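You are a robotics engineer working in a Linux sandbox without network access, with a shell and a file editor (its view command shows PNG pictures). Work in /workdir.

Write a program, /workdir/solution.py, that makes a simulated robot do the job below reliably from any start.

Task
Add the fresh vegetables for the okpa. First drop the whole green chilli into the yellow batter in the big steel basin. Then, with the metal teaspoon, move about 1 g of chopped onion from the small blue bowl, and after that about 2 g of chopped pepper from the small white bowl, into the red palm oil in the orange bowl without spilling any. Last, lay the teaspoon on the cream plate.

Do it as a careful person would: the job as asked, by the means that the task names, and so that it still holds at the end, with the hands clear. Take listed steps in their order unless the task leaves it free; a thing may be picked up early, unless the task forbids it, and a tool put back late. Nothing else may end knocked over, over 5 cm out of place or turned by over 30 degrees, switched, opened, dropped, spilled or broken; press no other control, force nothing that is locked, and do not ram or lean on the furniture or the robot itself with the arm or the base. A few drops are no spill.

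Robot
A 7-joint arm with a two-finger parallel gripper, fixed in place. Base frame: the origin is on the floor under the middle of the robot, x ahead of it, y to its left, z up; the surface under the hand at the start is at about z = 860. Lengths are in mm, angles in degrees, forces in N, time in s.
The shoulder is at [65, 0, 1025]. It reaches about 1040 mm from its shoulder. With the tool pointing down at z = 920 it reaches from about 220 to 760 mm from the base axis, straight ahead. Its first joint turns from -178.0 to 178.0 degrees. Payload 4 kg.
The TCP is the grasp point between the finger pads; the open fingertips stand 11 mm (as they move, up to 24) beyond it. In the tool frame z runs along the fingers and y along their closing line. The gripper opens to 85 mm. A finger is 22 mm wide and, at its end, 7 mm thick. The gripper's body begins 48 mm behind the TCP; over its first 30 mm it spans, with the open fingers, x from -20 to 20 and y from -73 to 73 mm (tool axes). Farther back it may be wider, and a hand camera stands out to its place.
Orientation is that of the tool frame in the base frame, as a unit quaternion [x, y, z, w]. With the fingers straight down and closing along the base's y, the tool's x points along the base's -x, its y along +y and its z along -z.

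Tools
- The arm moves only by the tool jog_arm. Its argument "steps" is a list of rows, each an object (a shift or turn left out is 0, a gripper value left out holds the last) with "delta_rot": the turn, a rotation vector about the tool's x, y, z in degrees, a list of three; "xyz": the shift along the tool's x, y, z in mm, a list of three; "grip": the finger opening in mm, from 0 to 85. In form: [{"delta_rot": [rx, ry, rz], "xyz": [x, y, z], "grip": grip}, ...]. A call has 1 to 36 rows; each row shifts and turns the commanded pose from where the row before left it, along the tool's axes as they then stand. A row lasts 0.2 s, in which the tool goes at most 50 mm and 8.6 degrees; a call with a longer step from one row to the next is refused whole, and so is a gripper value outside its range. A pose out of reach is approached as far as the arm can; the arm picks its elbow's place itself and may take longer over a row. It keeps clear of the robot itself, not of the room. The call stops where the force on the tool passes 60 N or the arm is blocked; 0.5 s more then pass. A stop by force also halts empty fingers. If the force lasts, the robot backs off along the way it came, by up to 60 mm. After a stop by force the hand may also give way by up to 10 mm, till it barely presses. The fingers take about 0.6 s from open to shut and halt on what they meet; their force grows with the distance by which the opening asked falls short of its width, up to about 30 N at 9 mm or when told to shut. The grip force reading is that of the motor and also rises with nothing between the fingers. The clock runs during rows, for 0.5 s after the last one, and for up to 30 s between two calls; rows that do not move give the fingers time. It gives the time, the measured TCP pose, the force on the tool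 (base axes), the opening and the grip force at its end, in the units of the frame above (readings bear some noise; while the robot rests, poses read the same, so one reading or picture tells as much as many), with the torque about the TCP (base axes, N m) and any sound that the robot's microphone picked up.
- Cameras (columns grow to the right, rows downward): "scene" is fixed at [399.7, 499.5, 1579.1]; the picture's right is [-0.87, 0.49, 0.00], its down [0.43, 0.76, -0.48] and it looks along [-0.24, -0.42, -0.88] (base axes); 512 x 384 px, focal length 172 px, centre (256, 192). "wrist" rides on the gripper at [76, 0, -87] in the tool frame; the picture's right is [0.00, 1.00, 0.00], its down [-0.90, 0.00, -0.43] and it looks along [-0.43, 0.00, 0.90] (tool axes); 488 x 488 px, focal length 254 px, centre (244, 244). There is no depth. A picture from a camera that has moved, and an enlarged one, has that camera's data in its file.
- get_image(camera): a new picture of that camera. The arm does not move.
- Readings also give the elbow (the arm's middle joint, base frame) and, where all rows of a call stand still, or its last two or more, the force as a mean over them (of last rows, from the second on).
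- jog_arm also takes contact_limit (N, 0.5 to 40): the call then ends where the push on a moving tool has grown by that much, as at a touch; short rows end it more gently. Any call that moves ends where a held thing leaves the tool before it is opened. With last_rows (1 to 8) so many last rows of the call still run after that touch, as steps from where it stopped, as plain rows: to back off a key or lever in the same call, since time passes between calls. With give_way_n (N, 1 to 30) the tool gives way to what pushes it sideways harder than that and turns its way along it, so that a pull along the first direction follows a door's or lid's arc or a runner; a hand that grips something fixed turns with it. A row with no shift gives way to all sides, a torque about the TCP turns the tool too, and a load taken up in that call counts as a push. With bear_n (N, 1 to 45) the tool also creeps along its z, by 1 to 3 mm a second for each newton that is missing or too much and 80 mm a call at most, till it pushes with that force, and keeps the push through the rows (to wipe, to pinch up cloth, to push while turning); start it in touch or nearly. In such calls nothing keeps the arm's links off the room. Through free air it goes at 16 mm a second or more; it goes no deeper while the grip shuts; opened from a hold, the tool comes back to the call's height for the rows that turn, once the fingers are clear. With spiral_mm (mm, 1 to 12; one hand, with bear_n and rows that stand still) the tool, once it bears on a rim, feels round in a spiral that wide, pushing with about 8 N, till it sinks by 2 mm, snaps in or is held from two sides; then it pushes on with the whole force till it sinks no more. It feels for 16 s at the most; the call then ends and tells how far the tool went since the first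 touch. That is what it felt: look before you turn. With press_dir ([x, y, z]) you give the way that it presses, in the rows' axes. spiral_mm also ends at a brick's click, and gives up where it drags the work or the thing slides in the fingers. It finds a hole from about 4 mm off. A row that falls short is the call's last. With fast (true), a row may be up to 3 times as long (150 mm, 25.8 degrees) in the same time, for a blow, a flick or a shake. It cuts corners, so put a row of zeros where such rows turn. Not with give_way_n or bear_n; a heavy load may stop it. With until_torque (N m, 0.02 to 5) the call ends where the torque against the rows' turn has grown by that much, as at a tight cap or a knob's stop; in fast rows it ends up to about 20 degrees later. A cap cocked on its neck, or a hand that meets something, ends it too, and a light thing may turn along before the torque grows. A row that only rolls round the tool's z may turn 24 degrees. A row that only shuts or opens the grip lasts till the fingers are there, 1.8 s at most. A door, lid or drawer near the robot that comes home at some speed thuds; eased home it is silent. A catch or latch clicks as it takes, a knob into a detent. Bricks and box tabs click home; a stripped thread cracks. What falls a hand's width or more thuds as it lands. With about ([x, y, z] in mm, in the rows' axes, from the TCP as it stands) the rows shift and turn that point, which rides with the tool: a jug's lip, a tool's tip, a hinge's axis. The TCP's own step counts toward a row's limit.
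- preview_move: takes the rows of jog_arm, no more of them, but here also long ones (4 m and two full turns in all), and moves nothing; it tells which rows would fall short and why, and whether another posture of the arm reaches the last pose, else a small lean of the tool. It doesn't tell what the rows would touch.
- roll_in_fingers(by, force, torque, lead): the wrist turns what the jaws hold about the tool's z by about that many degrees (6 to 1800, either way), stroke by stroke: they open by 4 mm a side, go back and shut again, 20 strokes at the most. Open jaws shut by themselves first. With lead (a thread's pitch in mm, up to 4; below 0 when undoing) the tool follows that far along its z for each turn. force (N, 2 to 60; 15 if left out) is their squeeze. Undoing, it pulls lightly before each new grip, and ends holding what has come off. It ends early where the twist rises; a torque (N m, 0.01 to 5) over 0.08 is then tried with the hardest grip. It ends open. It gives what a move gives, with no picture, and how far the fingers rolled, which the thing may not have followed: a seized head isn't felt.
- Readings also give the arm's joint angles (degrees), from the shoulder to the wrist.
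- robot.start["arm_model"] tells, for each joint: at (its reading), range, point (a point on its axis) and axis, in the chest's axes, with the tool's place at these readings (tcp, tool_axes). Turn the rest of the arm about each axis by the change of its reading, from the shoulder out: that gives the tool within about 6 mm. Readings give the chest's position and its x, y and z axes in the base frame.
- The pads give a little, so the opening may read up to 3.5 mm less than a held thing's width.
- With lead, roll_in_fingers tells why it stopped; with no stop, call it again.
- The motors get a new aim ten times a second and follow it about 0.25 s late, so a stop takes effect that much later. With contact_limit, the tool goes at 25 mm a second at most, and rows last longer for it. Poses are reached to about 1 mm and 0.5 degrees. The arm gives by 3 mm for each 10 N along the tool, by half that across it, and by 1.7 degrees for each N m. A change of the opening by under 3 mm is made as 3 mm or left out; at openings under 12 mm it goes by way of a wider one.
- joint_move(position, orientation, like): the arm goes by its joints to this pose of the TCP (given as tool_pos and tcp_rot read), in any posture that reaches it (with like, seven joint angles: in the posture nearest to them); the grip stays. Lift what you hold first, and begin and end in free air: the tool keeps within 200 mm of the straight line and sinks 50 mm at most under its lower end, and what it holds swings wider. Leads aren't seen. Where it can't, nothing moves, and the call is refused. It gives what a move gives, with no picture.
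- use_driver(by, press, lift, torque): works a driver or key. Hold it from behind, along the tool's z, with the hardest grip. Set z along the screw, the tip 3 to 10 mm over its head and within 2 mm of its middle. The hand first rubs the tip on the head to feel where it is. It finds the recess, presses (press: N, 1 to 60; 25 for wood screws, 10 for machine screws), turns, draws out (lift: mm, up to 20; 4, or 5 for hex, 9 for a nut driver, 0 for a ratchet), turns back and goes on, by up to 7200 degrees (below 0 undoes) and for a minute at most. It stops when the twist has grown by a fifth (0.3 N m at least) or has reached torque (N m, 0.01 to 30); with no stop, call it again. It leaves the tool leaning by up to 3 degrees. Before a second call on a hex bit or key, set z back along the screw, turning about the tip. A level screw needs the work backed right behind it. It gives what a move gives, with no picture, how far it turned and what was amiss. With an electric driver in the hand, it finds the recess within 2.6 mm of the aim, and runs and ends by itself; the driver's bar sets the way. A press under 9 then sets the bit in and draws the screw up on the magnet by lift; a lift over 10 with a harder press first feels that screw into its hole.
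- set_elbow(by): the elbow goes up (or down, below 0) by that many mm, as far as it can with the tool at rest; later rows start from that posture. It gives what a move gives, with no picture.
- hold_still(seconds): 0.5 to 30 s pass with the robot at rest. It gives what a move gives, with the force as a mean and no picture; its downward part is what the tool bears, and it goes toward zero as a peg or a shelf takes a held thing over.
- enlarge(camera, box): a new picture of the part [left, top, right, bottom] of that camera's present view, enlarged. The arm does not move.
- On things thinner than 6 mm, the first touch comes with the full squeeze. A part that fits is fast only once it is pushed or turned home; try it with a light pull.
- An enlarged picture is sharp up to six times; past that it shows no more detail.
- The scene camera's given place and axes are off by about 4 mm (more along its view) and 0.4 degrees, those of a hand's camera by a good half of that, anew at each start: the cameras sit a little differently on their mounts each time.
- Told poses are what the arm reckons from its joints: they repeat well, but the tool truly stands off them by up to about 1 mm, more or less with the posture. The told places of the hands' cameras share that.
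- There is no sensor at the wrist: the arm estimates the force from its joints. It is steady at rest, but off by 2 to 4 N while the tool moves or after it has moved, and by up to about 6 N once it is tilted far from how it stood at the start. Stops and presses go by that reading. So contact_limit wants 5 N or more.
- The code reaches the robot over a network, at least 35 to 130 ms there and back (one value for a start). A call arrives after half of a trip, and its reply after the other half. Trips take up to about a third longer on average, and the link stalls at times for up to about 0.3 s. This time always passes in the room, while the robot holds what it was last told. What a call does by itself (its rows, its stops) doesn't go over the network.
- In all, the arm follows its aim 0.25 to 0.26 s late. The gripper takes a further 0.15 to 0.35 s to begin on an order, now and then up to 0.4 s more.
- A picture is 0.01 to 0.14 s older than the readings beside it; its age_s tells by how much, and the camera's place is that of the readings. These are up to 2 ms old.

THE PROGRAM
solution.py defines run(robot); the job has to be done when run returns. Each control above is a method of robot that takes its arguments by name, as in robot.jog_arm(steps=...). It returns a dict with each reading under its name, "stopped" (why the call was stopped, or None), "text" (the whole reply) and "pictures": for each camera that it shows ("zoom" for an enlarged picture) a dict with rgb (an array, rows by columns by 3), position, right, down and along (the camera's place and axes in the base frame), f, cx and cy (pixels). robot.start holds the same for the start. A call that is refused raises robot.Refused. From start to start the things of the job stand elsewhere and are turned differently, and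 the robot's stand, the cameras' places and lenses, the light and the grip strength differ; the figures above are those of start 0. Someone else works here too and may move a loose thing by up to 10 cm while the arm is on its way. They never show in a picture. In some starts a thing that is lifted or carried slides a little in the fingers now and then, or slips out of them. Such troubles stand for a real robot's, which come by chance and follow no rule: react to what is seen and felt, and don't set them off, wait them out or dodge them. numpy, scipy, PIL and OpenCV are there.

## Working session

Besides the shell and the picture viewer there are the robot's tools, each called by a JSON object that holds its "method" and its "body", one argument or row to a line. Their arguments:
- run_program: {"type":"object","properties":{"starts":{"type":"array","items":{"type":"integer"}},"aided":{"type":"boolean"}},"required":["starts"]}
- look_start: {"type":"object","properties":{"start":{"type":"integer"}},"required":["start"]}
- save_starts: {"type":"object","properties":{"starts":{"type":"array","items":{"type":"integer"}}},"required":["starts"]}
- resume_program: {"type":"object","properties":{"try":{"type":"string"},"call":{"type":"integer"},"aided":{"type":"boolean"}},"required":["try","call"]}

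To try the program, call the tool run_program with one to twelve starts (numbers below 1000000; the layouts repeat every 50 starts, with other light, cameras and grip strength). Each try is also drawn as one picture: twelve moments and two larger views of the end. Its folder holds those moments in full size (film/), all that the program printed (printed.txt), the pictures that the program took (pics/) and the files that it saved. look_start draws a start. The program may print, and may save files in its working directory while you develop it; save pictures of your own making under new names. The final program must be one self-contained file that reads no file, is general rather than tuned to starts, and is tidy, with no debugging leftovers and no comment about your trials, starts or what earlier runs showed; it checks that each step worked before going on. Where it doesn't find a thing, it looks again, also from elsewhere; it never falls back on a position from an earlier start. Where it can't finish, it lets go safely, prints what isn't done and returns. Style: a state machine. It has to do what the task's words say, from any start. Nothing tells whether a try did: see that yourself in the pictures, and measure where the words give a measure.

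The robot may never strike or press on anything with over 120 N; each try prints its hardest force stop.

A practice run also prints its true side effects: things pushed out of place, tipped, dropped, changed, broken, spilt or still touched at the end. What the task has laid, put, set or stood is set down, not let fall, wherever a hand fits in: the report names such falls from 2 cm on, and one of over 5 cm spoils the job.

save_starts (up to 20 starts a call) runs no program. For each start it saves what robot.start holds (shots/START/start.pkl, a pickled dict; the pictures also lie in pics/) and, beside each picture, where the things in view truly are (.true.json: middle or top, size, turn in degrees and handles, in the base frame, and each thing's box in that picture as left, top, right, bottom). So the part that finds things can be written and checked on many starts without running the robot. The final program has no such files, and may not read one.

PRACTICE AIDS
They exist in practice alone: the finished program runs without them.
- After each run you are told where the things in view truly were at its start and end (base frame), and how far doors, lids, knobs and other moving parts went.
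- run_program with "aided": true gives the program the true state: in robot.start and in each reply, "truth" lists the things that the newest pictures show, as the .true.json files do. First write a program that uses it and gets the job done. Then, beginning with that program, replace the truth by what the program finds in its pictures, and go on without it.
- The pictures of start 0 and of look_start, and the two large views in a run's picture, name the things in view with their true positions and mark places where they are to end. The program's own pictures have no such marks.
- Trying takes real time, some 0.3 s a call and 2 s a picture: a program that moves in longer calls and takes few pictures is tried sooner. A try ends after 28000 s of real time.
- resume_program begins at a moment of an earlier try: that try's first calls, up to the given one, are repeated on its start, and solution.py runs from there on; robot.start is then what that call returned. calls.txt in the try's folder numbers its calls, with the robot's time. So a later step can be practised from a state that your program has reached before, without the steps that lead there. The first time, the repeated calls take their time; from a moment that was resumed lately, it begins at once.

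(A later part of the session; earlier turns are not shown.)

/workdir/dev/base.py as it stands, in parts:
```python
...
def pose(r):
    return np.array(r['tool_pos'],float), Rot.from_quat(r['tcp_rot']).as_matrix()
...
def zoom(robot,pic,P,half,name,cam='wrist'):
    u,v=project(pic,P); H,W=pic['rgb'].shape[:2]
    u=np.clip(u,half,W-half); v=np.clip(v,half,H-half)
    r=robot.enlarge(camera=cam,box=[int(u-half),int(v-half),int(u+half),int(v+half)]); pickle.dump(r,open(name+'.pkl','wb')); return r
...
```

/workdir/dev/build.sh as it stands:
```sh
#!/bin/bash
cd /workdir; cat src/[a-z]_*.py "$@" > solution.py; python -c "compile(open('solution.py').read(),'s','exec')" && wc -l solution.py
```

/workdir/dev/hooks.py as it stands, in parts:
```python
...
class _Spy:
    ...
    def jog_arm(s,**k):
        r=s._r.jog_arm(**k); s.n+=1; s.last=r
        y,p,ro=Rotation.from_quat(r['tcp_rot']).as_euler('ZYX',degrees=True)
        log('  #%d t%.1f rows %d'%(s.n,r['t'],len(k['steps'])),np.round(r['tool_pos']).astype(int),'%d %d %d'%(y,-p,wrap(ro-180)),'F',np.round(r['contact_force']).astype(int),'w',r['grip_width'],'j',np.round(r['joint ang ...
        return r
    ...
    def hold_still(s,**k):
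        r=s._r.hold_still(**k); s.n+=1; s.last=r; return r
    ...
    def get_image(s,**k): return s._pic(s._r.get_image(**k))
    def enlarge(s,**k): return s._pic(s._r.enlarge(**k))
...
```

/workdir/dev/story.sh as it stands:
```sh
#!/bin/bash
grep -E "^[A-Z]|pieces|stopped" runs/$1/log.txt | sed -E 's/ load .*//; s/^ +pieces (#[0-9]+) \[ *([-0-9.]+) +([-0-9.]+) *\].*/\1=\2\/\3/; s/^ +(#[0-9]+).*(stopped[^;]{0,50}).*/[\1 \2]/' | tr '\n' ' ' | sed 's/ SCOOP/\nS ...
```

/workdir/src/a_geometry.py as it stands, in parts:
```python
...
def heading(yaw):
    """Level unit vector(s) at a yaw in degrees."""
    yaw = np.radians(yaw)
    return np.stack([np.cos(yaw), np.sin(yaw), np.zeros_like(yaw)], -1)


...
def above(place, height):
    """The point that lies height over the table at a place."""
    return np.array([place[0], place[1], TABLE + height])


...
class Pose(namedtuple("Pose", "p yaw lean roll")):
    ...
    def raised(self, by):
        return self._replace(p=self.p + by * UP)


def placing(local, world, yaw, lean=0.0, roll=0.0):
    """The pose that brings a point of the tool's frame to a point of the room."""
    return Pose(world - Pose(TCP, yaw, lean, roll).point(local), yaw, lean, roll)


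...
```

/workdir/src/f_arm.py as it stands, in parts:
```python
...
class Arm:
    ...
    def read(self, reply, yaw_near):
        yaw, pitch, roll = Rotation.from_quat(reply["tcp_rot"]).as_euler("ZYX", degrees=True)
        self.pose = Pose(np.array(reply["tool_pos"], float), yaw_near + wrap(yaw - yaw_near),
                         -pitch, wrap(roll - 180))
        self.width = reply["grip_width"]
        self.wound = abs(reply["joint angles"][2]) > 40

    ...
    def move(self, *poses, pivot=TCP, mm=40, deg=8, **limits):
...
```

View /workdir/dev/m.png

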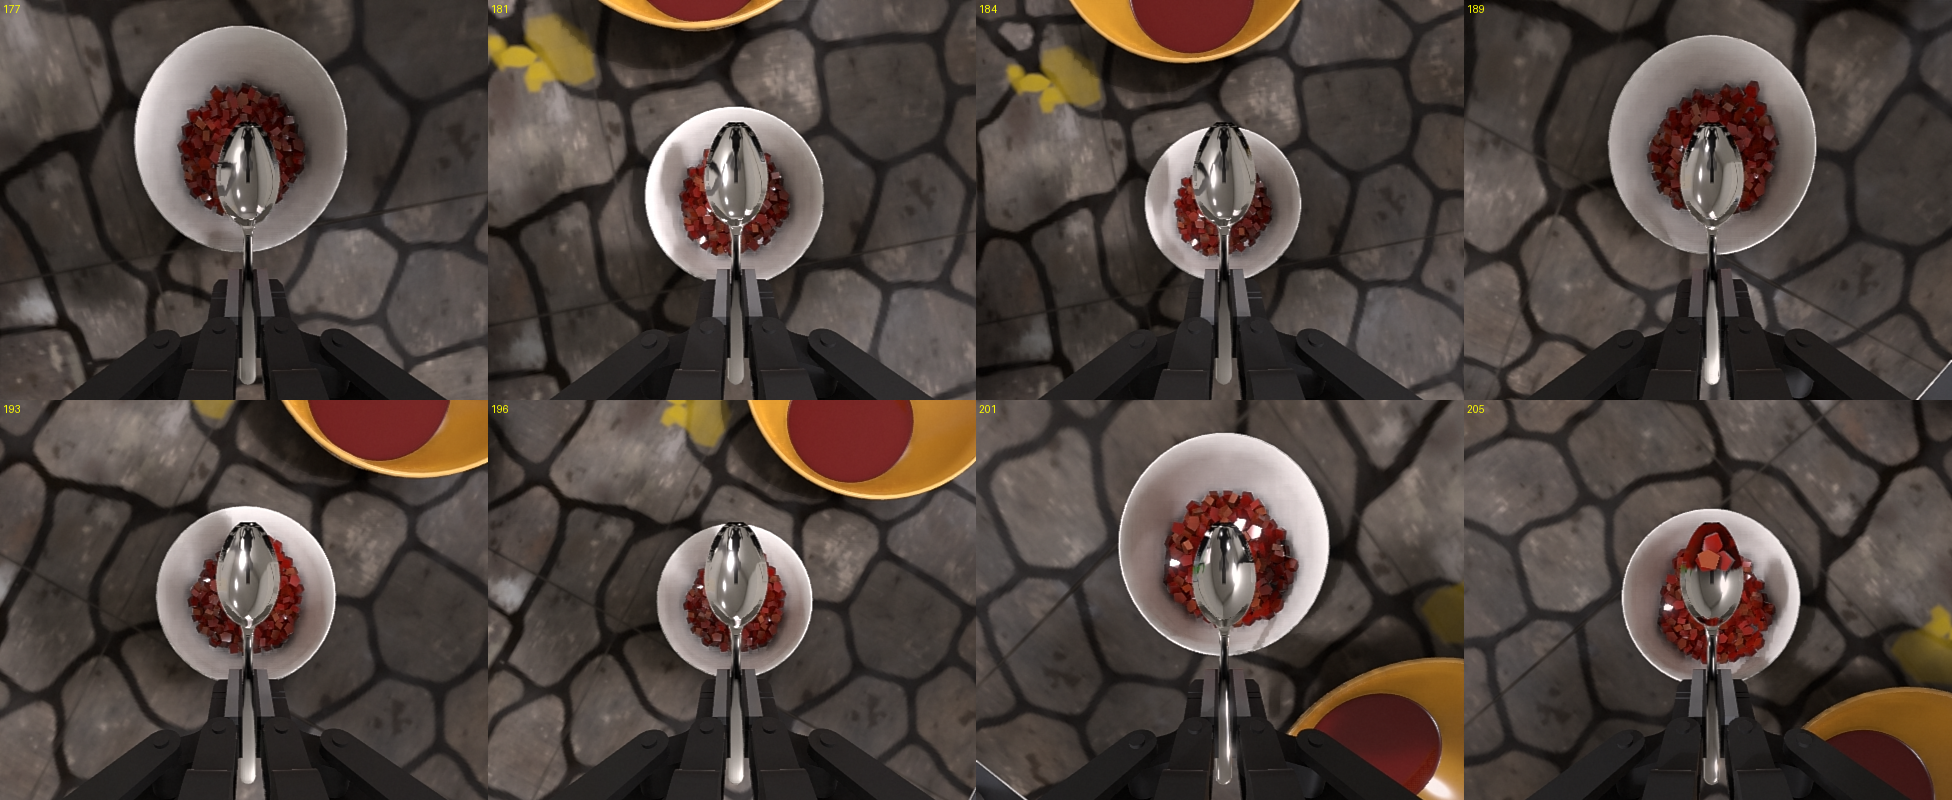

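```bash
cd /workdir && cat > solution.py <<'E'
def run(robot):
    robot.jog_arm(steps=[{"xyz":[-8,0,-40]}]*5)
    robot.get_image(camera="wrist")
    for b in ([0,0,244,244],[244,0,488,244],[122,60,366,304],[0,150,244,394],[244,150,488,394]):
        robot.enlarge(camera="wrist",box=b)
    robot.jog_arm(steps=[{"xyz":[0,40,-20]}]*5)
    robot.enlarge(camera="scene",box=[150,100,330,280])
E
```

```text
(no output)
```

{"method": "resume_program", "body": {
  "try": "044_start2",
  "call": 170
}}

```text
start 2: the program ran to its end; ended at 278 s after 9 calls; force stops 0; side effects: spilled 2 ml, and the words allow no drop; teaspoon is still touched; something was spilt; picture: runs/052_start2/film.png
truly, at the start (base frame, mm): chilli pepper middle [297.0, 407.0, 866.0], turned -172.0 degrees; steel basin middle [627.0, 643.0, 910.0], turned -146.0 degrees; teaspoon middle [387.0, 86.0, 867.0], turned -168.0 degrees; blue bowl middle [184.0, 634.0, 884.0], turned 24.0 degrees; orange bowl middle [559.0, 219.0, 893.0], turned -45.0 degrees; white bowl middle [431.0, 361.0, 884.0], turned -45.0 degrees; cream plate middle [678.0, -37.0, 879.0], turned -57.0 degrees
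truly, at the end (base frame, mm): steel basin middle [627.0, 643.0, 910.0], turned -146.0 degrees; teaspoon middle [185.0, 265.0, 1198.0], turned -16.0 degrees; blue bowl middle [186.0, 634.0, 884.0], turned 24.0 degrees; orange bowl middle [559.0, 219.0, 893.0], turned -45.0 degrees; white bowl middle [432.0, 360.0, 884.0], turned -45.0 degrees; cream plate middle [678.0, -37.0, 879.0], turned -57.0 degrees
```

```bash
cd /workdir && ls runs/052_start2/pics | grep png; python - <<'E'
from PIL import Image
import glob
fs=sorted(glob.glob('runs/052_start2/pics/*zoom.png'))
ims=[Image.open(f).convert('RGB').resize((600,600)) for f in fs[-6:]]
S=Image.new('RGB',(1800,1200))
for i,im in enumerate(ims): S.paste(im,(i%3*600,i//3*600))
S.save('dev/m.png')
E
```

```text
204_zoom.png
206_wrist.png
207_zoom.png
208_zoom.png
209_zoom.png
210_zoom.png
211_zoom.png
213_zoom.png
```

View /workdir/dev/m.png

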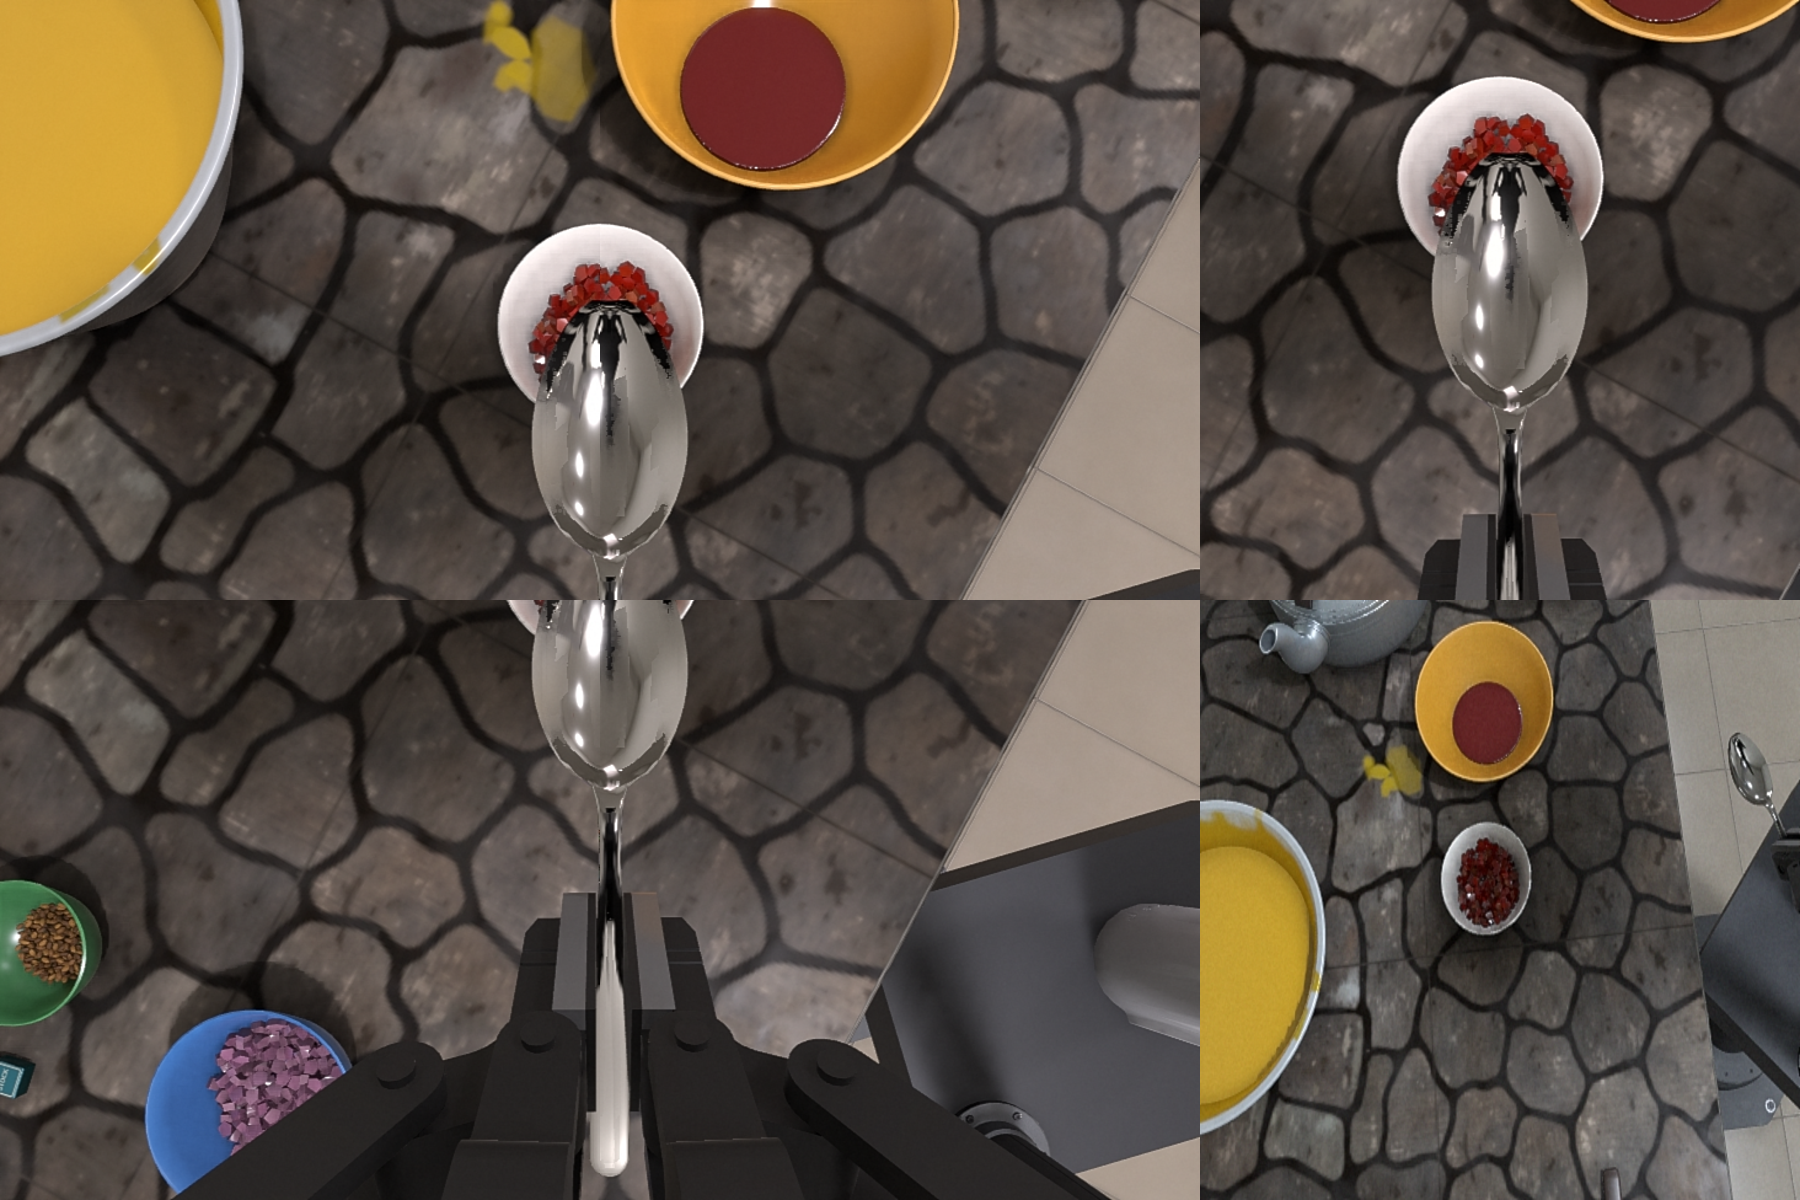

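```bash
cd /workdir && printf 'def run(robot):\n    robot.hold_still(seconds=1)\n' > solution.py
```

```text
(no output)
```

{"method": "resume_program", "body": {
  "try": "044_start2",
  "call": 121
}}

```text
start 2: the program ran to its end; ended at 193 s after 1 calls; force stops 0; side effects: teaspoon is still touched; picture: runs/053_start2/film.png
truly, at the start (base frame, mm): chilli pepper middle [297.0, 407.0, 866.0], turned -172.0 degrees; steel basin middle [627.0, 643.0, 910.0], turned -146.0 degrees; teaspoon middle [387.0, 86.0, 867.0], turned -168.0 degrees; blue bowl middle [184.0, 634.0, 884.0], turned 24.0 degrees; orange bowl middle [559.0, 219.0, 893.0], turned -45.0 degrees; white bowl middle [431.0, 361.0, 884.0], turned -45.0 degrees; cream plate middle [678.0, -37.0, 879.0], turned -57.0 degrees
truly, at the end (base frame, mm): steel basin middle [627.0, 643.0, 910.0], turned -146.0 degrees; teaspoon middle [232.0, 624.0, 968.0], turned 168.0 degrees; blue bowl middle [186.0, 634.0, 884.0], turned 24.0 degrees; orange bowl middle [559.0, 219.0, 893.0], turned -45.0 degrees; cream plate middle [678.0, -37.0, 879.0], turned -57.0 degrees; small green bowl middle [311.0, 750.0, 878.0], turned -45.0 degrees; wrapped seasoning cube middle [240.0, 799.0, 865.0], turned -33.0 degrees; wrapped seasoning cube middle [233.0, 834.0, 865.0], turned 5.0 degrees; wrapped seasoning cube middle [266.0, 834.0, 865.0], turned 36.0 degrees; wrapped seasoning cube middle [191.0, 834.0, 865.0], turned -12.0 degrees; okpa tin middle [63.0, 799.0, 891.0], turned -45.0 degrees; wooden stirring stick middle [0.0, 608.0, 866.0], turned -45.0 degrees; okpa tin middle [120.0, 863.0, 891.0], turned -45.0 degrees; ladle middle [290.0, 926.0, 904.0], turned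 -37.0 degrees; okpa tin middle [63.0, 926.0, 891.0], turned -45.0 degrees; chilli pepper middle [439.0, 920.0, 866.0], turned -23.0 degrees
```

{"method": "resume_program", "body": {
  "try": "044_start2",
  "call": 164
}}

```text
start 2: the program ran to its end; ended at 263 s after 1 calls; force stops 0; side effects: teaspoon is still touched; picture: runs/054_start2/film.png
truly, at the start (base frame, mm): chilli pepper middle [297.0, 407.0, 866.0], turned -172.0 degrees; steel basin middle [627.0, 643.0, 910.0], turned -146.0 degrees; teaspoon middle [387.0, 86.0, 867.0], turned -168.0 degrees; blue bowl middle [184.0, 634.0, 884.0], turned 24.0 degrees; orange bowl middle [559.0, 219.0, 893.0], turned -45.0 degrees; white bowl middle [431.0, 361.0, 884.0], turned -45.0 degrees; cream plate middle [678.0, -37.0, 879.0], turned -57.0 degrees
truly, at the end (base frame, mm): steel basin middle [627.0, 643.0, 910.0], turned -146.0 degrees; teaspoon middle [381.0, 375.0, 941.0], turned -16.0 degrees; blue bowl middle [186.0, 634.0, 884.0], turned 24.0 degrees; orange bowl middle [559.0, 219.0, 893.0], turned -45.0 degrees; white bowl middle [431.0, 361.0, 884.0], turned -45.0 degrees; cream plate middle [678.0, -37.0, 879.0], turned -57.0 degrees; small green bowl middle [311.0, 750.0, 878.0], turned -45.0 degrees
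```

```bash
cd /workdir && cat > solution.py <<'E'
def run(robot):
    robot.jog_arm(steps=[{"xyz":[0,-30,0]}]*4)
    robot.jog_arm(steps=[{"delta_rot":[0,-8,0]}]*11)
    robot.hold_still(seconds=1)
    robot.jog_arm(steps=[{"delta_rot":[0,8,0]}]*9)
    robot.get_image(camera="wrist")
E
```

```text
(no output)
```

{"method": "resume_program", "body": {
  "try": "044_start2",
  "call": 121
}}

```text
start 2: the program ran to its end; ended at 199 s after 5 calls; force stops 0; side effects: teaspoon is still touched; picture: runs/055_start2/film.png
truly, at the start (base frame, mm): chilli pepper middle [297.0, 407.0, 866.0], turned -172.0 degrees; steel basin middle [627.0, 643.0, 910.0], turned -146.0 degrees; teaspoon middle [387.0, 86.0, 867.0], turned -168.0 degrees; blue bowl middle [184.0, 634.0, 884.0], turned 24.0 degrees; orange bowl middle [559.0, 219.0, 893.0], turned -45.0 degrees; white bowl middle [431.0, 361.0, 884.0], turned -45.0 degrees; cream plate middle [678.0, -37.0, 879.0], turned -57.0 degrees
truly, at the end (base frame, mm): steel basin middle [627.0, 643.0, 910.0], turned -146.0 degrees; teaspoon middle [214.0, 506.0, 964.0], turned 169.0 degrees; blue bowl middle [186.0, 634.0, 884.0], turned 24.0 degrees; orange bowl middle [559.0, 219.0, 893.0], turned -45.0 degrees; white bowl middle [431.0, 361.0, 884.0], turned -45.0 degrees; cream plate middle [678.0, -37.0, 879.0], turned -57.0 degrees; small green bowl middle [311.0, 750.0, 878.0], turned -45.0 degrees; wooden stirring stick middle [0.0, 608.0, 866.0], turned -45.0 degrees; wrapped seasoning cube middle [240.0, 799.0, 865.0], turned -33.0 degrees; okpa tin middle [63.0, 799.0, 891.0], turned -45.0 degrees; wrapped seasoning cube middle [233.0, 834.0, 865.0], turned 5.0 degrees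; wrapped seasoning cube middle [191.0, 834.0, 865.0], turned -12.0 degrees; wrapped seasoning cube middle [266.0, 834.0, 865.0], turned 36.0 degrees; okpa tin middle [120.0, 863.0, 891.0], turned -45.0 degrees; ladle middle [290.0, 926.0, 904.0], turned -37.0 degrees
```

View /workdir/runs/055_start2/film.png

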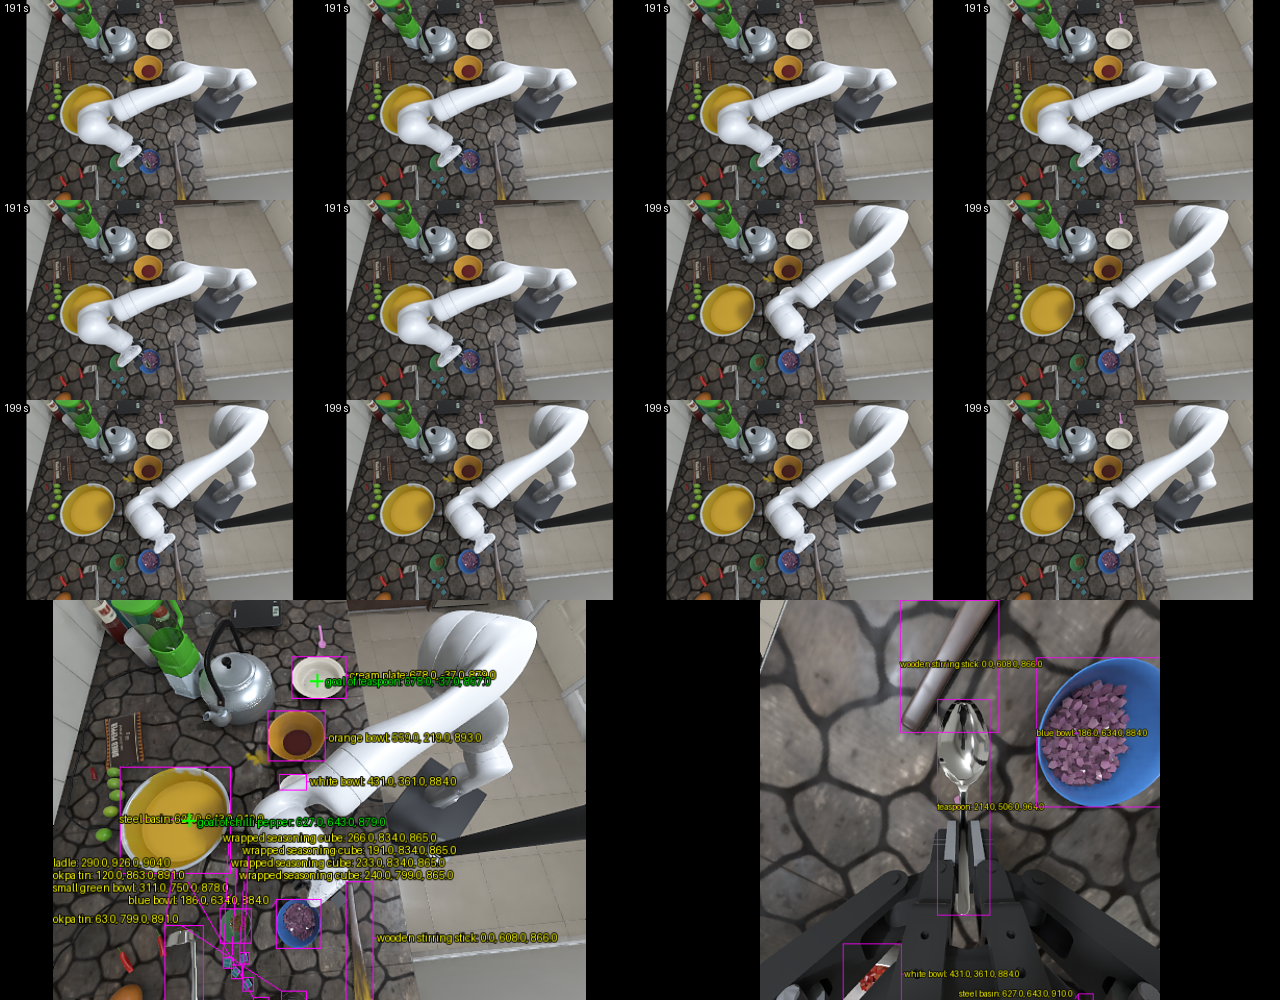

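```bash
cd /workdir && cat > solution.py <<'E'
def run(robot):
    robot.jog_arm(steps=[{"xyz":[0,-30,0]}]*4)
    robot.jog_arm(steps=[{"delta_rot":[0,-8,0]}]*11)
    robot.hold_still(seconds=1)
    robot.get_image(camera="wrist")
    robot.jog_arm(steps=[{"delta_rot":[0,8,0]}]*9)
    robot.jog_arm(steps=[{"xyz":[-20,10,-20]}]*4)
    robot.get_image(camera="wrist")
E
dev/story.sh 044_start0
```

```text
SURVEY PICK_CHILLI DROP_CHILLI PICK_SPOON NUDGE_SPOON PICK_SPOON NUDGE_SPOON PICK_SPOON
SCOOP COUNT #102=2.05/0.73 #105=2.02/0. POUR #113=0./0.
SCOOP COUNT #121=5.4/0.78 #124=4.69/0. POUR #132=0.01/0. NEXT_PORTION
SCOOP COUNT #140=4.88/0.9 #143=4.94/0. POUR #151=0.01/0.01
SCOOP COUNT #159=5.9/2.15 #162=6.1/0. POUR #170=0./0.
SCOOP COUNT #178=5.33/2.02 #181=5.79/0. POUR #189=0./0. NEXT_PORTION LAY_SPOON CHECK 
```

{"method": "resume_program", "body": {
  "try": "044_start2",
  "call": 64
}}

```text
start 2: the program ran to its end; ended at 108 s after 7 calls; force stops 0; side effects: teaspoon is still touched; picture: runs/056_start2/film.png
truly, at the start (base frame, mm): chilli pepper middle [297.0, 407.0, 866.0], turned -172.0 degrees; steel basin middle [627.0, 643.0, 910.0], turned -146.0 degrees; teaspoon middle [387.0, 86.0, 867.0], turned -168.0 degrees; blue bowl middle [184.0, 634.0, 884.0], turned 24.0 degrees; orange bowl middle [559.0, 219.0, 893.0], turned -45.0 degrees; white bowl middle [431.0, 361.0, 884.0], turned -45.0 degrees; cream plate middle [678.0, -37.0, 879.0], turned -57.0 degrees
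truly, at the end (base frame, mm): steel basin middle [627.0, 643.0, 910.0], turned -146.0 degrees; teaspoon middle [311.0, 526.0, 1025.0], turned 169.0 degrees; blue bowl middle [184.0, 634.0, 884.0], turned 24.0 degrees; orange bowl middle [559.0, 219.0, 893.0], turned -45.0 degrees; white bowl middle [431.0, 361.0, 884.0], turned -45.0 degrees; cream plate middle [678.0, -37.0, 879.0], turned -57.0 degrees; small green bowl middle [311.0, 750.0, 878.0], turned -45.0 degrees; wrapped seasoning cube middle [240.0, 799.0, 865.0], turned -33.0 degrees; wrapped seasoning cube middle [266.0, 834.0, 865.0], turned 36.0 degrees; wrapped seasoning cube middle [233.0, 834.0, 865.0], turned 5.0 degrees; wrapped seasoning cube middle [191.0, 834.0, 865.0], turned -12.0 degrees; ladle middle [290.0, 926.0, 904.0], turned -37.0 degrees; wooden stirring stick middle [0.0, 608.0, 866.0], turned -45.0 degrees; okpa tin middle [63.0, 799.0, 891.0], turned -45.0 degrees; okpa tin middle [120.0, 863.0, 891.0], turned -45.0 degrees
truly, parts that move: left counter cupboard door turns from 0 (shut) to 108 (open) degrees: 0 at the start, 0 to 0 on the way, 0 at the end
```

{"method": "resume_program", "body": {
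  "try": "044_start2",
  "call": 83
}}

```text
start 2: the program ran to its end; ended at 143 s after 7 calls; force stops 0; side effects: teaspoon is still touched; picture: runs/057_start2/film.png
truly, at the start (base frame, mm): chilli pepper middle [297.0, 407.0, 866.0], turned -172.0 degrees; steel basin middle [627.0, 643.0, 910.0], turned -146.0 degrees; teaspoon middle [387.0, 86.0, 867.0], turned -168.0 degrees; blue bowl middle [184.0, 634.0, 884.0], turned 24.0 degrees; orange bowl middle [559.0, 219.0, 893.0], turned -45.0 degrees; white bowl middle [431.0, 361.0, 884.0], turned -45.0 degrees; cream plate middle [678.0, -37.0, 879.0], turned -57.0 degrees
truly, at the end (base frame, mm): steel basin middle [627.0, 643.0, 910.0], turned -146.0 degrees; teaspoon middle [40.0, 641.0, 1027.0], turned -11.0 degrees; blue bowl middle [187.0, 638.0, 884.0], turned 32.0 degrees; orange bowl middle [559.0, 219.0, 893.0], turned -45.0 degrees; white bowl middle [431.0, 361.0, 884.0], turned -45.0 degrees; cream plate middle [678.0, -37.0, 879.0], turned -57.0 degrees; wooden stirring stick middle [0.0, 608.0, 866.0], turned -45.0 degrees; okpa tin middle [63.0, 799.0, 891.0], turned -45.0 degrees; okpa tin middle [7.0, 863.0, 891.0], turned -45.0 degrees; okpa tin middle [120.0, 863.0, 891.0], turned -45.0 degrees; wrapped seasoning cube middle [191.0, 834.0, 865.0], turned -12.0 degrees; wrapped seasoning cube middle [240.0, 799.0, 865.0], turned -33.0 degrees; okpa tin middle [63.0, 926.0, 891.0], turned -45.0 degrees; wrapped seasoning cube middle [233.0, 834.0, 865.0], turned 5.0 degrees; small green bowl middle [311.0, 750.0, 878.0], turned -45.0 degrees; wrapped seasoning cube middle [266.0, 834.0, 865.0], turned 36.0 degrees
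```

```bash
cd /workdir && python - <<'E'
from PIL import Image
import glob
fs=[f for r in ('056','057') for f in sorted(glob.glob('runs/%s_start2/pics/*wrist.png'%r))[-2:]]
print(fs)
S=Image.new('RGB',(488*4,488))
for i,f in enumerate(fs): S.paste(Image.open(f).convert('RGB'),(i*488,0))
S.save('dev/m.png')
E
```

```text
['runs/056_start2/pics/081_wrist.png', 'runs/056_start2/pics/085_wrist.png', 'runs/057_start2/pics/106_wrist.png', 'runs/057_start2/pics/110_wrist.png']
```

View /workdir/dev/m.png

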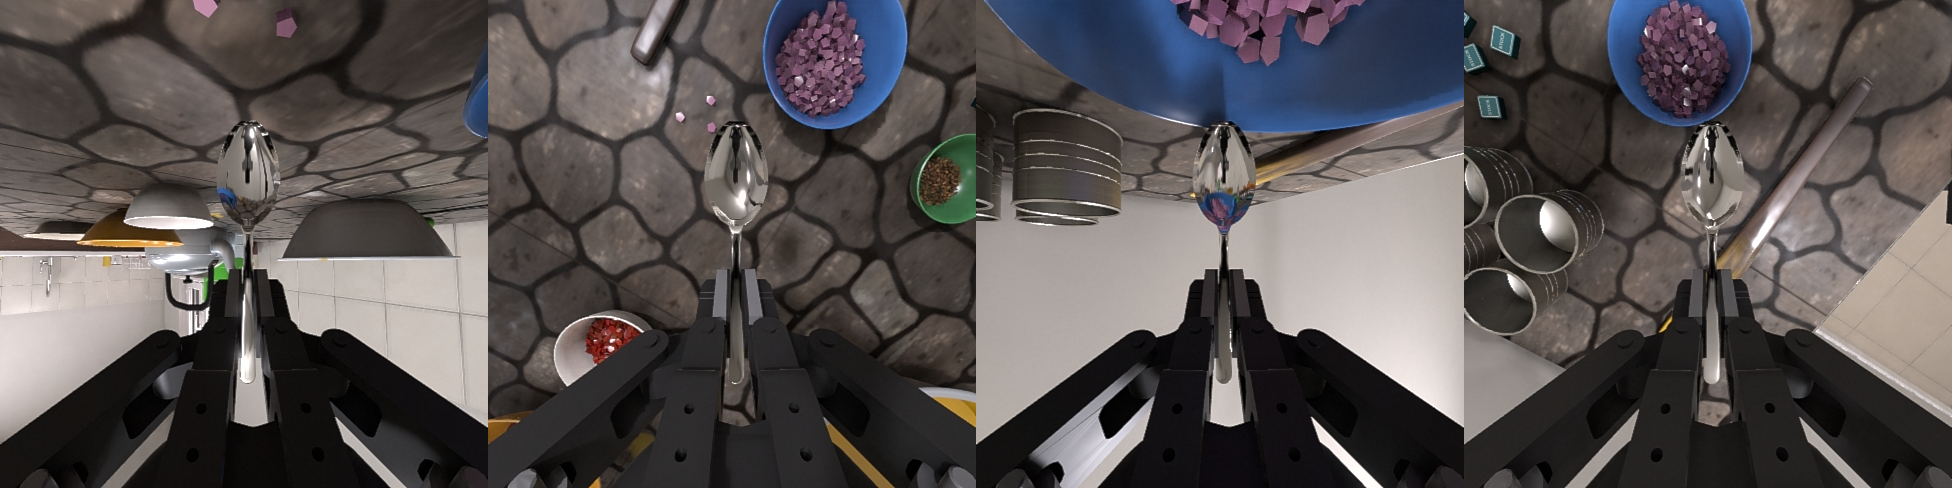

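```bash
cd /workdir && cat runs/057_start2/calls.txt | tail -8; cat > solution.py <<'E'
import numpy as np
from scipy.spatial.transform import Rotation
def run(robot):
    st={'r':robot.start}
    def go(d,n,rot=(0,0,0)):
        R=Rotation.from_quat(st['r']['tcp_rot'])
        st['r']=robot.jog_arm(steps=[{"xyz":(R.inv().apply(d)/n).tolist(),"delta_rot":(np.array(rot)/n).tolist()}]*n)
        print(st['r']['tool_pos'],st['r']['stopped'])
    go((0,0,0),2,(0,-14,0))
    go((-80,25,0),4)
    go((0,0,-75),4)
    robot.get_image(camera="wrist")
    go((90,-25,0),20)
    go((-20,5,0),2)
    go((0,0,120),4)
    go((-30,10,0),2)
    robot.get_image(camera="wrist")
    go((0,-200,100),8)
    robot.enlarge(camera="scene",box=[190,140,290,240])
E
```

```text
83 131.1 s enlarge
84 132.4 s jog_arm
85 135.4 s jog_arm
86 136.9 s hold_still
87 137.0 s get_image
88 139.3 s jog_arm
89 142.6 s jog_arm
90 142.7 s get_image
```

{"method": "resume_program", "body": {
  "try": "044_start2",
  "call": 170
}}

```text
start 2: the program ran to its end; ended at 285 s after 11 calls; force stops 0; side effects: spilled 2 ml, and the words allow no drop; pepper bowl was pushed out of place; teaspoon is still touched; something was spilt; picture: runs/058_start2/film.png
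truly, at the start (base frame, mm): chilli pepper middle [297.0, 407.0, 866.0], turned -172.0 degrees; steel basin middle [627.0, 643.0, 910.0], turned -146.0 degrees; teaspoon middle [387.0, 86.0, 867.0], turned -168.0 degrees; blue bowl middle [184.0, 634.0, 884.0], turned 24.0 degrees; orange bowl middle [559.0, 219.0, 893.0], turned -45.0 degrees; white bowl middle [431.0, 361.0, 884.0], turned -45.0 degrees; cream plate middle [678.0, -37.0, 879.0], turned -57.0 degrees
truly, at the end (base frame, mm): steel basin middle [627.0, 643.0, 910.0], turned -146.0 degrees; teaspoon middle [342.0, 189.0, 1111.0], turned -16.0 degrees; blue bowl middle [186.0, 634.0, 884.0], turned 24.0 degrees; orange bowl middle [565.0, 219.0, 893.0], turned -55.0 degrees; white bowl middle [509.0, 344.0, 884.0], turned -32.0 degrees; cream plate middle [678.0, -37.0, 879.0], turned -57.0 degrees
truly, parts that move: left counter cupboard door turns from 0 (shut) to 108 (open) degrees: 0 at the start, 0 to 0 on the way, 0 at the end
[369.2, 377.7, 984.5] None
[289.6, 403.1, 984.5] None
[289.3, 403.5, 909.5] None
[379.7, 377.3, 909.6] None
[360.4, 382.8, 910.2] None
[359.8, 382.0, 1030.0] None
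[329.9, 392.0, 1030.1] None
[329.4, 192.2, 1130.3] None
```

```bash
cd /workdir && python - <<'E'
from PIL import Image
import glob
fs=sorted(glob.glob('runs/058_start2/pics/*.png'))[-3:]
print(fs)
S=Image.new('RGB',(600*3,600))
for i,f in enumerate(fs): S.paste(Image.open(f).convert('RGB').resize((600,600)),(i*600,0))
S.save('dev/m.png')
E
```

```text
['runs/058_start2/pics/202_wrist.png', 'runs/058_start2/pics/208_wrist.png', 'runs/058_start2/pics/210_zoom.png']
```

View /workdir/dev/m.png

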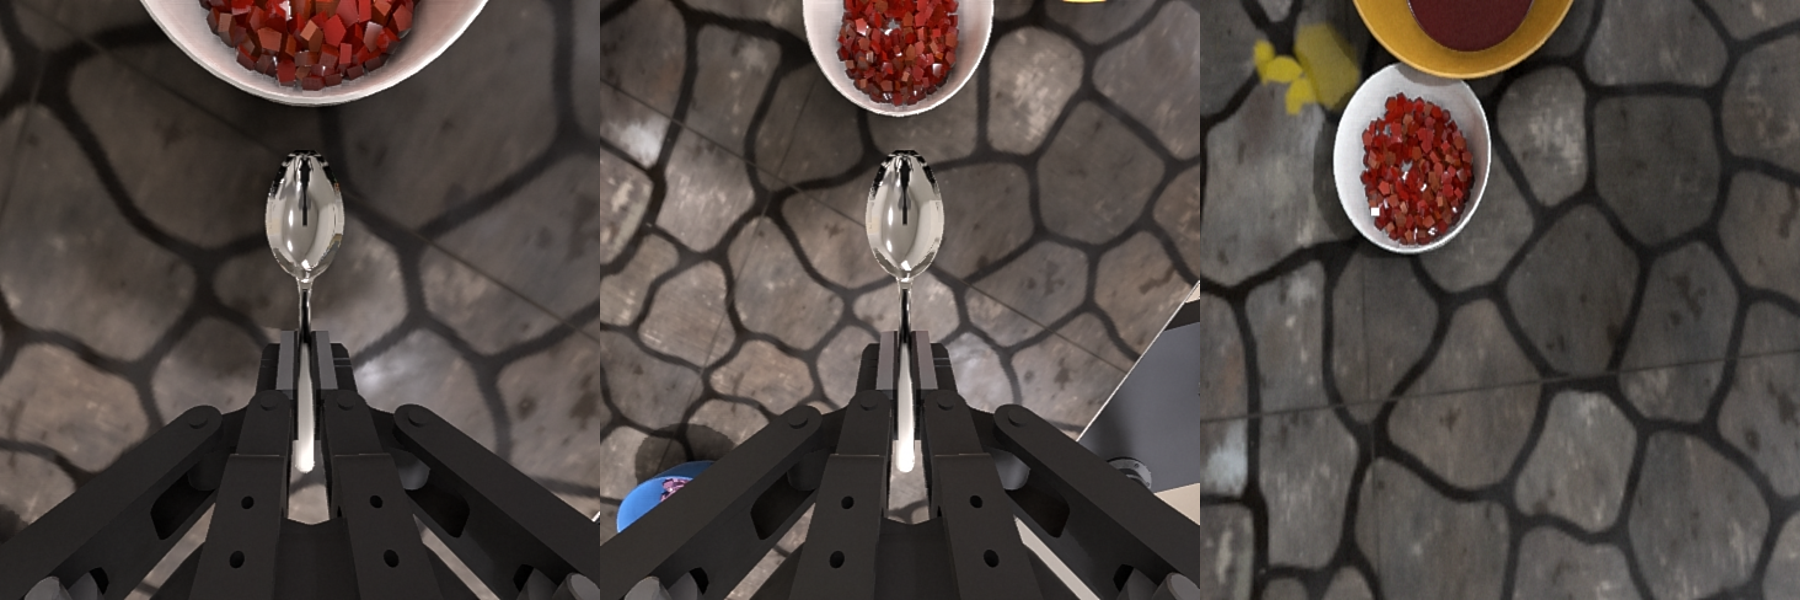

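```bash
cd /workdir && cat > solution.py <<'E'
def run(robot):
    robot.jog_arm(steps=[{"xyz":[0,30,0]}]*4)
    robot.jog_arm(steps=[{"delta_rot":[0,-8,0]}]*11)
    robot.hold_still(seconds=1)
    robot.jog_arm(steps=[{"delta_rot":[0,8,0]}]*9)
    robot.jog_arm(steps=[{"xyz":[-20,10,-20]}]*4)
    robot.get_image(camera="wrist")
E
```

```text
(no output)
```

{"method": "resume_program", "body": {
  "try": "044_start2",
  "call": 83
}}

```text
start 2: the program ran to its end; ended at 142 s after 6 calls; force stops 0; side effects: teaspoon is still touched; picture: runs/059_start2/film.png
truly, at the start (base frame, mm): chilli pepper middle [297.0, 407.0, 866.0], turned -172.0 degrees; steel basin middle [627.0, 643.0, 910.0], turned -146.0 degrees; teaspoon middle [387.0, 86.0, 867.0], turned -168.0 degrees; blue bowl middle [184.0, 634.0, 884.0], turned 24.0 degrees; orange bowl middle [559.0, 219.0, 893.0], turned -45.0 degrees; white bowl middle [431.0, 361.0, 884.0], turned -45.0 degrees; cream plate middle [678.0, -37.0, 879.0], turned -57.0 degrees
truly, at the end (base frame, mm): steel basin middle [627.0, 643.0, 910.0], turned -146.0 degrees; teaspoon middle [12.0, 505.0, 1030.0], turned -11.0 degrees; blue bowl middle [186.0, 634.0, 884.0], turned 24.0 degrees; orange bowl middle [559.0, 219.0, 893.0], turned -45.0 degrees; white bowl middle [431.0, 361.0, 884.0], turned -45.0 degrees; cream plate middle [678.0, -37.0, 879.0], turned -57.0 degrees; wooden stirring stick middle [0.0, 608.0, 866.0], turned -45.0 degrees; okpa tin middle [63.0, 799.0, 891.0], turned -45.0 degrees; okpa tin middle [120.0, 863.0, 891.0], turned -45.0 degrees; wrapped seasoning cube middle [240.0, 799.0, 865.0], turned -33.0 degrees; wrapped seasoning cube middle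 [191.0, 834.0, 865.0], turned -12.0 degrees; small green bowl middle [311.0, 750.0, 878.0], turned -45.0 degrees; wrapped seasoning cube middle [233.0, 834.0, 865.0], turned 5.0 degrees
```

{"method": "resume_program", "body": {
  "try": "044_start2",
  "call": 140
}}

```text
start 2: the program ran to its end; ended at 236 s after 6 calls; force stops 0; side effects: teaspoon is still touched; picture: runs/060_start2/film.png
truly, at the start (base frame, mm): chilli pepper middle [297.0, 407.0, 866.0], turned -172.0 degrees; steel basin middle [627.0, 643.0, 910.0], turned -146.0 degrees; teaspoon middle [387.0, 86.0, 867.0], turned -168.0 degrees; blue bowl middle [184.0, 634.0, 884.0], turned 24.0 degrees; orange bowl middle [559.0, 219.0, 893.0], turned -45.0 degrees; white bowl middle [431.0, 361.0, 884.0], turned -45.0 degrees; cream plate middle [678.0, -37.0, 879.0], turned -57.0 degrees
truly, at the end (base frame, mm): steel basin middle [627.0, 643.0, 910.0], turned -146.0 degrees; teaspoon middle [13.0, 505.0, 1029.0], turned -12.0 degrees; blue bowl middle [186.0, 634.0, 884.0], turned 24.0 degrees; orange bowl middle [559.0, 219.0, 893.0], turned -45.0 degrees; white bowl middle [431.0, 361.0, 884.0], turned -45.0 degrees; cream plate middle [678.0, -37.0, 879.0], turned -57.0 degrees; wooden stirring stick middle [0.0, 608.0, 866.0], turned -45.0 degrees; okpa tin middle [63.0, 799.0, 891.0], turned -45.0 degrees; okpa tin middle [120.0, 863.0, 891.0], turned -45.0 degrees; wrapped seasoning cube middle [240.0, 799.0, 865.0], turned -33.0 degrees; wrapped seasoning cube middle [191.0, 834.0, 865.0], turned -12.0 degrees; small green bowl middle [311.0, 750.0, 878.0], turned -45.0 degrees; wrapped seasoning cube middle [233.0, 834.0, 865.0], turned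 5.0 degrees
```

```bash
cd /workdir && cat dev/res3.py | head -40; cat > dev/res5.py <<'E'
def run(robot):
    arm=Arm.__new__(Arm); arm.robot=robot; arm.opening=0
    arm.shoulder=np.array([65.,0,1025]); arm.read(robot.start,-16)
    bowl=np.array([432.,360,TABLE])
    arm.move(arm.pose.raised(80))
    for yaw in (100,165,230):
        # camera looks back along the table
        p=placing(CAMERA,above(bowl+150*heading(yaw),70),yaw,-55)
        try:
            arm.move(p.raised(150)); arm.move(p)
        except Trouble as t: print(t)
        robot.get_image(camera='wrist'); print(arm.pose)
        try: arm.move(arm.pose.raised(150))
        except Trouble as t: print(t)
E
dev/build.sh dev/res5.py
```

```text
def run(robot):
    global SPY
    SPY=_Spy(robot); np.set_printoptions(suppress=True)
    j=Job.__new__(Job); a=j.arm=Arm.__new__(Arm); a.robot=SPY; a.opening=0; st=_pk.load(open('/workdir/shots/%d/start.pkl'%START,'rb'))
    a.shoulder=np.array(st["arm_model"]["point"][0])*(1,1,0)+st["chest position"]; a.lens=st["pictures"]["wrist"]; a.mount=Mount(*_pk.load(open('/workdir/'+RUN+'/mount.pkl','rb'))); a.read(robot.start,YAW)
    _A=globals()['Arm']; globals()['Arm']=lambda r:a; Job.__init__(j,SPY); globals()['Arm']=_A
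    for d in DISHES: j.planner.dishes[d]=above(SPY.truth[d.name]['centre'],0) if d.name in SPY.truth else above((2000,0),0)
    j.chilli_added=True; body(j)
START,RUN,YAW=22,'runs/036_start22',30
import glob as _g
def body(j):
    a=j.arm; T={}
    for n in range(1,219):
        try: d=_pk.load(open('/workdir/%s/v%03d.pkl'%(RUN,n),'rb'))
        except OSError: continue
        for t in d['truth'] or []: T[t['name']]=t
    for d in DISHES: j.planner.dishes[d]=above(T[d.name]['centre'],0)
    j.held=Thing.SPOON; j.hold_clear=True; j.planner.carry(Hold([45,0,35,20,0,3])); j.source=BLUE_BOWL
    rim=67
    def tipped_over(pitch,height=50,tilt=0):
        way=None
        while not way: way=j.approach(OIL_BOWL,[((15,115,CARRY_PITCH),(5,rim+20,0),(-15,42,30),(-20,40,48),(-20,h,pitch),(-10,90,40),(15,115,0)) for h in (height,height+10,height+20,height+30,height+50)])
        j.steer(OIL_BOWL,way[:3],mm=15,deg=5); return way
    def shake(v,n,fast=False):
        v=np.array(v,float)@a.pose.axes; rows=[{'xyz':(v*s).tolist()} for s in [1,-1]*n]
        a.read(SPY.jog_arm(steps=rows,fast=fast),a.pose.yaw)
    j.pieces_on_spoon()
    for name,f in (('up20',lambda:shake([0,0,20],3)),('side25',lambda:shake(25*heading(j.yaw+90),3)),('fwd25',lambda:shake(25*heading(j.yaw),3)),('up48',lambda:shake([0,0,48],3))):
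        way=tipped_over(76); f(); j.steer(OIL_BOWL,way[3:]); j.pieces_on_spoon(); log(name)
1660 solution.py
```

{"method": "resume_program", "body": {
  "try": "044_start2",
  "call": 170
}}

```text
start 2: the program ran to its end; ended at 281 s after 10 calls; force stops 0; side effects: spilled 2 ml, and the words allow no drop; teaspoon is still touched; something was spilt; picture: runs/061_start2/film.png
truly, at the start (base frame, mm): chilli pepper middle [297.0, 407.0, 866.0], turned -172.0 degrees; steel basin middle [627.0, 643.0, 910.0], turned -146.0 degrees; teaspoon middle [387.0, 86.0, 867.0], turned -168.0 degrees; blue bowl middle [184.0, 634.0, 884.0], turned 24.0 degrees; orange bowl middle [559.0, 219.0, 893.0], turned -45.0 degrees; white bowl middle [431.0, 361.0, 884.0], turned -45.0 degrees; cream plate middle [678.0, -37.0, 879.0], turned -57.0 degrees
truly, at the end (base frame, mm): steel basin middle [627.0, 643.0, 910.0], turned -146.0 degrees; teaspoon middle [401.0, 384.0, 1077.0], turned 52.0 degrees; blue bowl middle [186.0, 634.0, 884.0], turned 24.0 degrees; orange bowl middle [559.0, 219.0, 893.0], turned -45.0 degrees; white bowl middle [432.0, 360.0, 884.0], turned -45.0 degrees; small green bowl middle [311.0, 750.0, 878.0], turned -45.0 degrees
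the arm fell short of its aim
Pose(p=array([ 400.3,  386.6, 1079.4]), yaw=np.float64(47.52578862987131), lean=np.float64(-17.72684816050263), roll=np.float64(0.008426779291824005))
the arm fell short of its aim
the arm fell short of its aim
Pose(p=array([ 399.3,  385.9, 1080.9]), yaw=np.float64(49.13742982512376), lean=np.float64(-17.702778755872636), roll=np.float64(0.00048075701329253206))
the arm fell short of its aim
the arm fell short of its aim
Pose(p=array([ 400.1,  383.2, 1097.3]), yaw=np.float64(52.36814105685471), lean=np.float64(-15.833299270393367), roll=np.float64(0.10097903744872383))
the arm fell short of its aim
```

```bash
cd /workdir && cat > dev/res5.py <<'E'
def run(robot):
    arm=Arm.__new__(Arm); arm.robot=robot; arm.opening=0
    arm.shoulder=np.array([65.,0,1025]); arm.read(robot.start,-16)
    bowl=np.array([432.,360,TABLE])
    arm.move(arm.pose.raised(60))
    p=placing(CAMERA,above(bowl+170*heading(20),85),20,-55)
    try:
        arm.move(arm.pose._replace(lean=-20)); arm.move(p.raised(100)); arm.move(p)
    except Trouble as t: print(t)
    robot.get_image(camera='wrist'); robot.enlarge(camera='wrist',box=[144,40,344,240]); print(arm.pose)
E
dev/build.sh dev/res5.py
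```

```text
1656 solution.py
```

{"method": "resume_program", "body": {
  "try": "044_start2",
  "call": 170
}}

```text
start 2: the program ran to its end; ended at 275 s after 5 calls; force stops 0; side effects: spilled 2 ml, and the words allow no drop; teaspoon is still touched; something was spilt; picture: runs/062_start2/film.png
truly, at the start (base frame, mm): chilli pepper middle [297.0, 407.0, 866.0], turned -172.0 degrees; steel basin middle [627.0, 643.0, 910.0], turned -146.0 degrees; teaspoon middle [387.0, 86.0, 867.0], turned -168.0 degrees; blue bowl middle [184.0, 634.0, 884.0], turned 24.0 degrees; orange bowl middle [559.0, 219.0, 893.0], turned -45.0 degrees; white bowl middle [431.0, 361.0, 884.0], turned -45.0 degrees; cream plate middle [678.0, -37.0, 879.0], turned -57.0 degrees
truly, at the end (base frame, mm): steel basin middle [627.0, 643.0, 910.0], turned -146.0 degrees; teaspoon middle [407.0, 378.0, 1026.0], turned -3.0 degrees; blue bowl middle [186.0, 634.0, 884.0], turned 24.0 degrees; orange bowl middle [559.0, 219.0, 893.0], turned -45.0 degrees; white bowl middle [432.0, 360.0, 884.0], turned -45.0 degrees; cream plate middle [678.0, -37.0, 879.0], turned -57.0 degrees; small green bowl middle [311.0, 750.0, 878.0], turned -45.0 degrees
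the arm fell short of its aim
Pose(p=array([ 412.6,  377.9, 1048.8]), yaw=np.float64(-2.52117459954178), lean=np.float64(-33.13433590555401), roll=np.float64(-0.03244923983629633))
```

```bash
cd /workdir && python - <<'E'
from PIL import Image
import glob
fs=sorted(glob.glob('runs/062_start2/pics/*.png'))[-2:]
print(fs)
S=Image.new('RGB',(700*2,700))
for i,f in enumerate(fs): S.paste(Image.open(f).convert('RGB').resize((700,700)),(i*700,0))
S.save('dev/m.png')
E
```

```text
['runs/062_start2/pics/203_wrist.png', 'runs/062_start2/pics/204_zoom.png']
```

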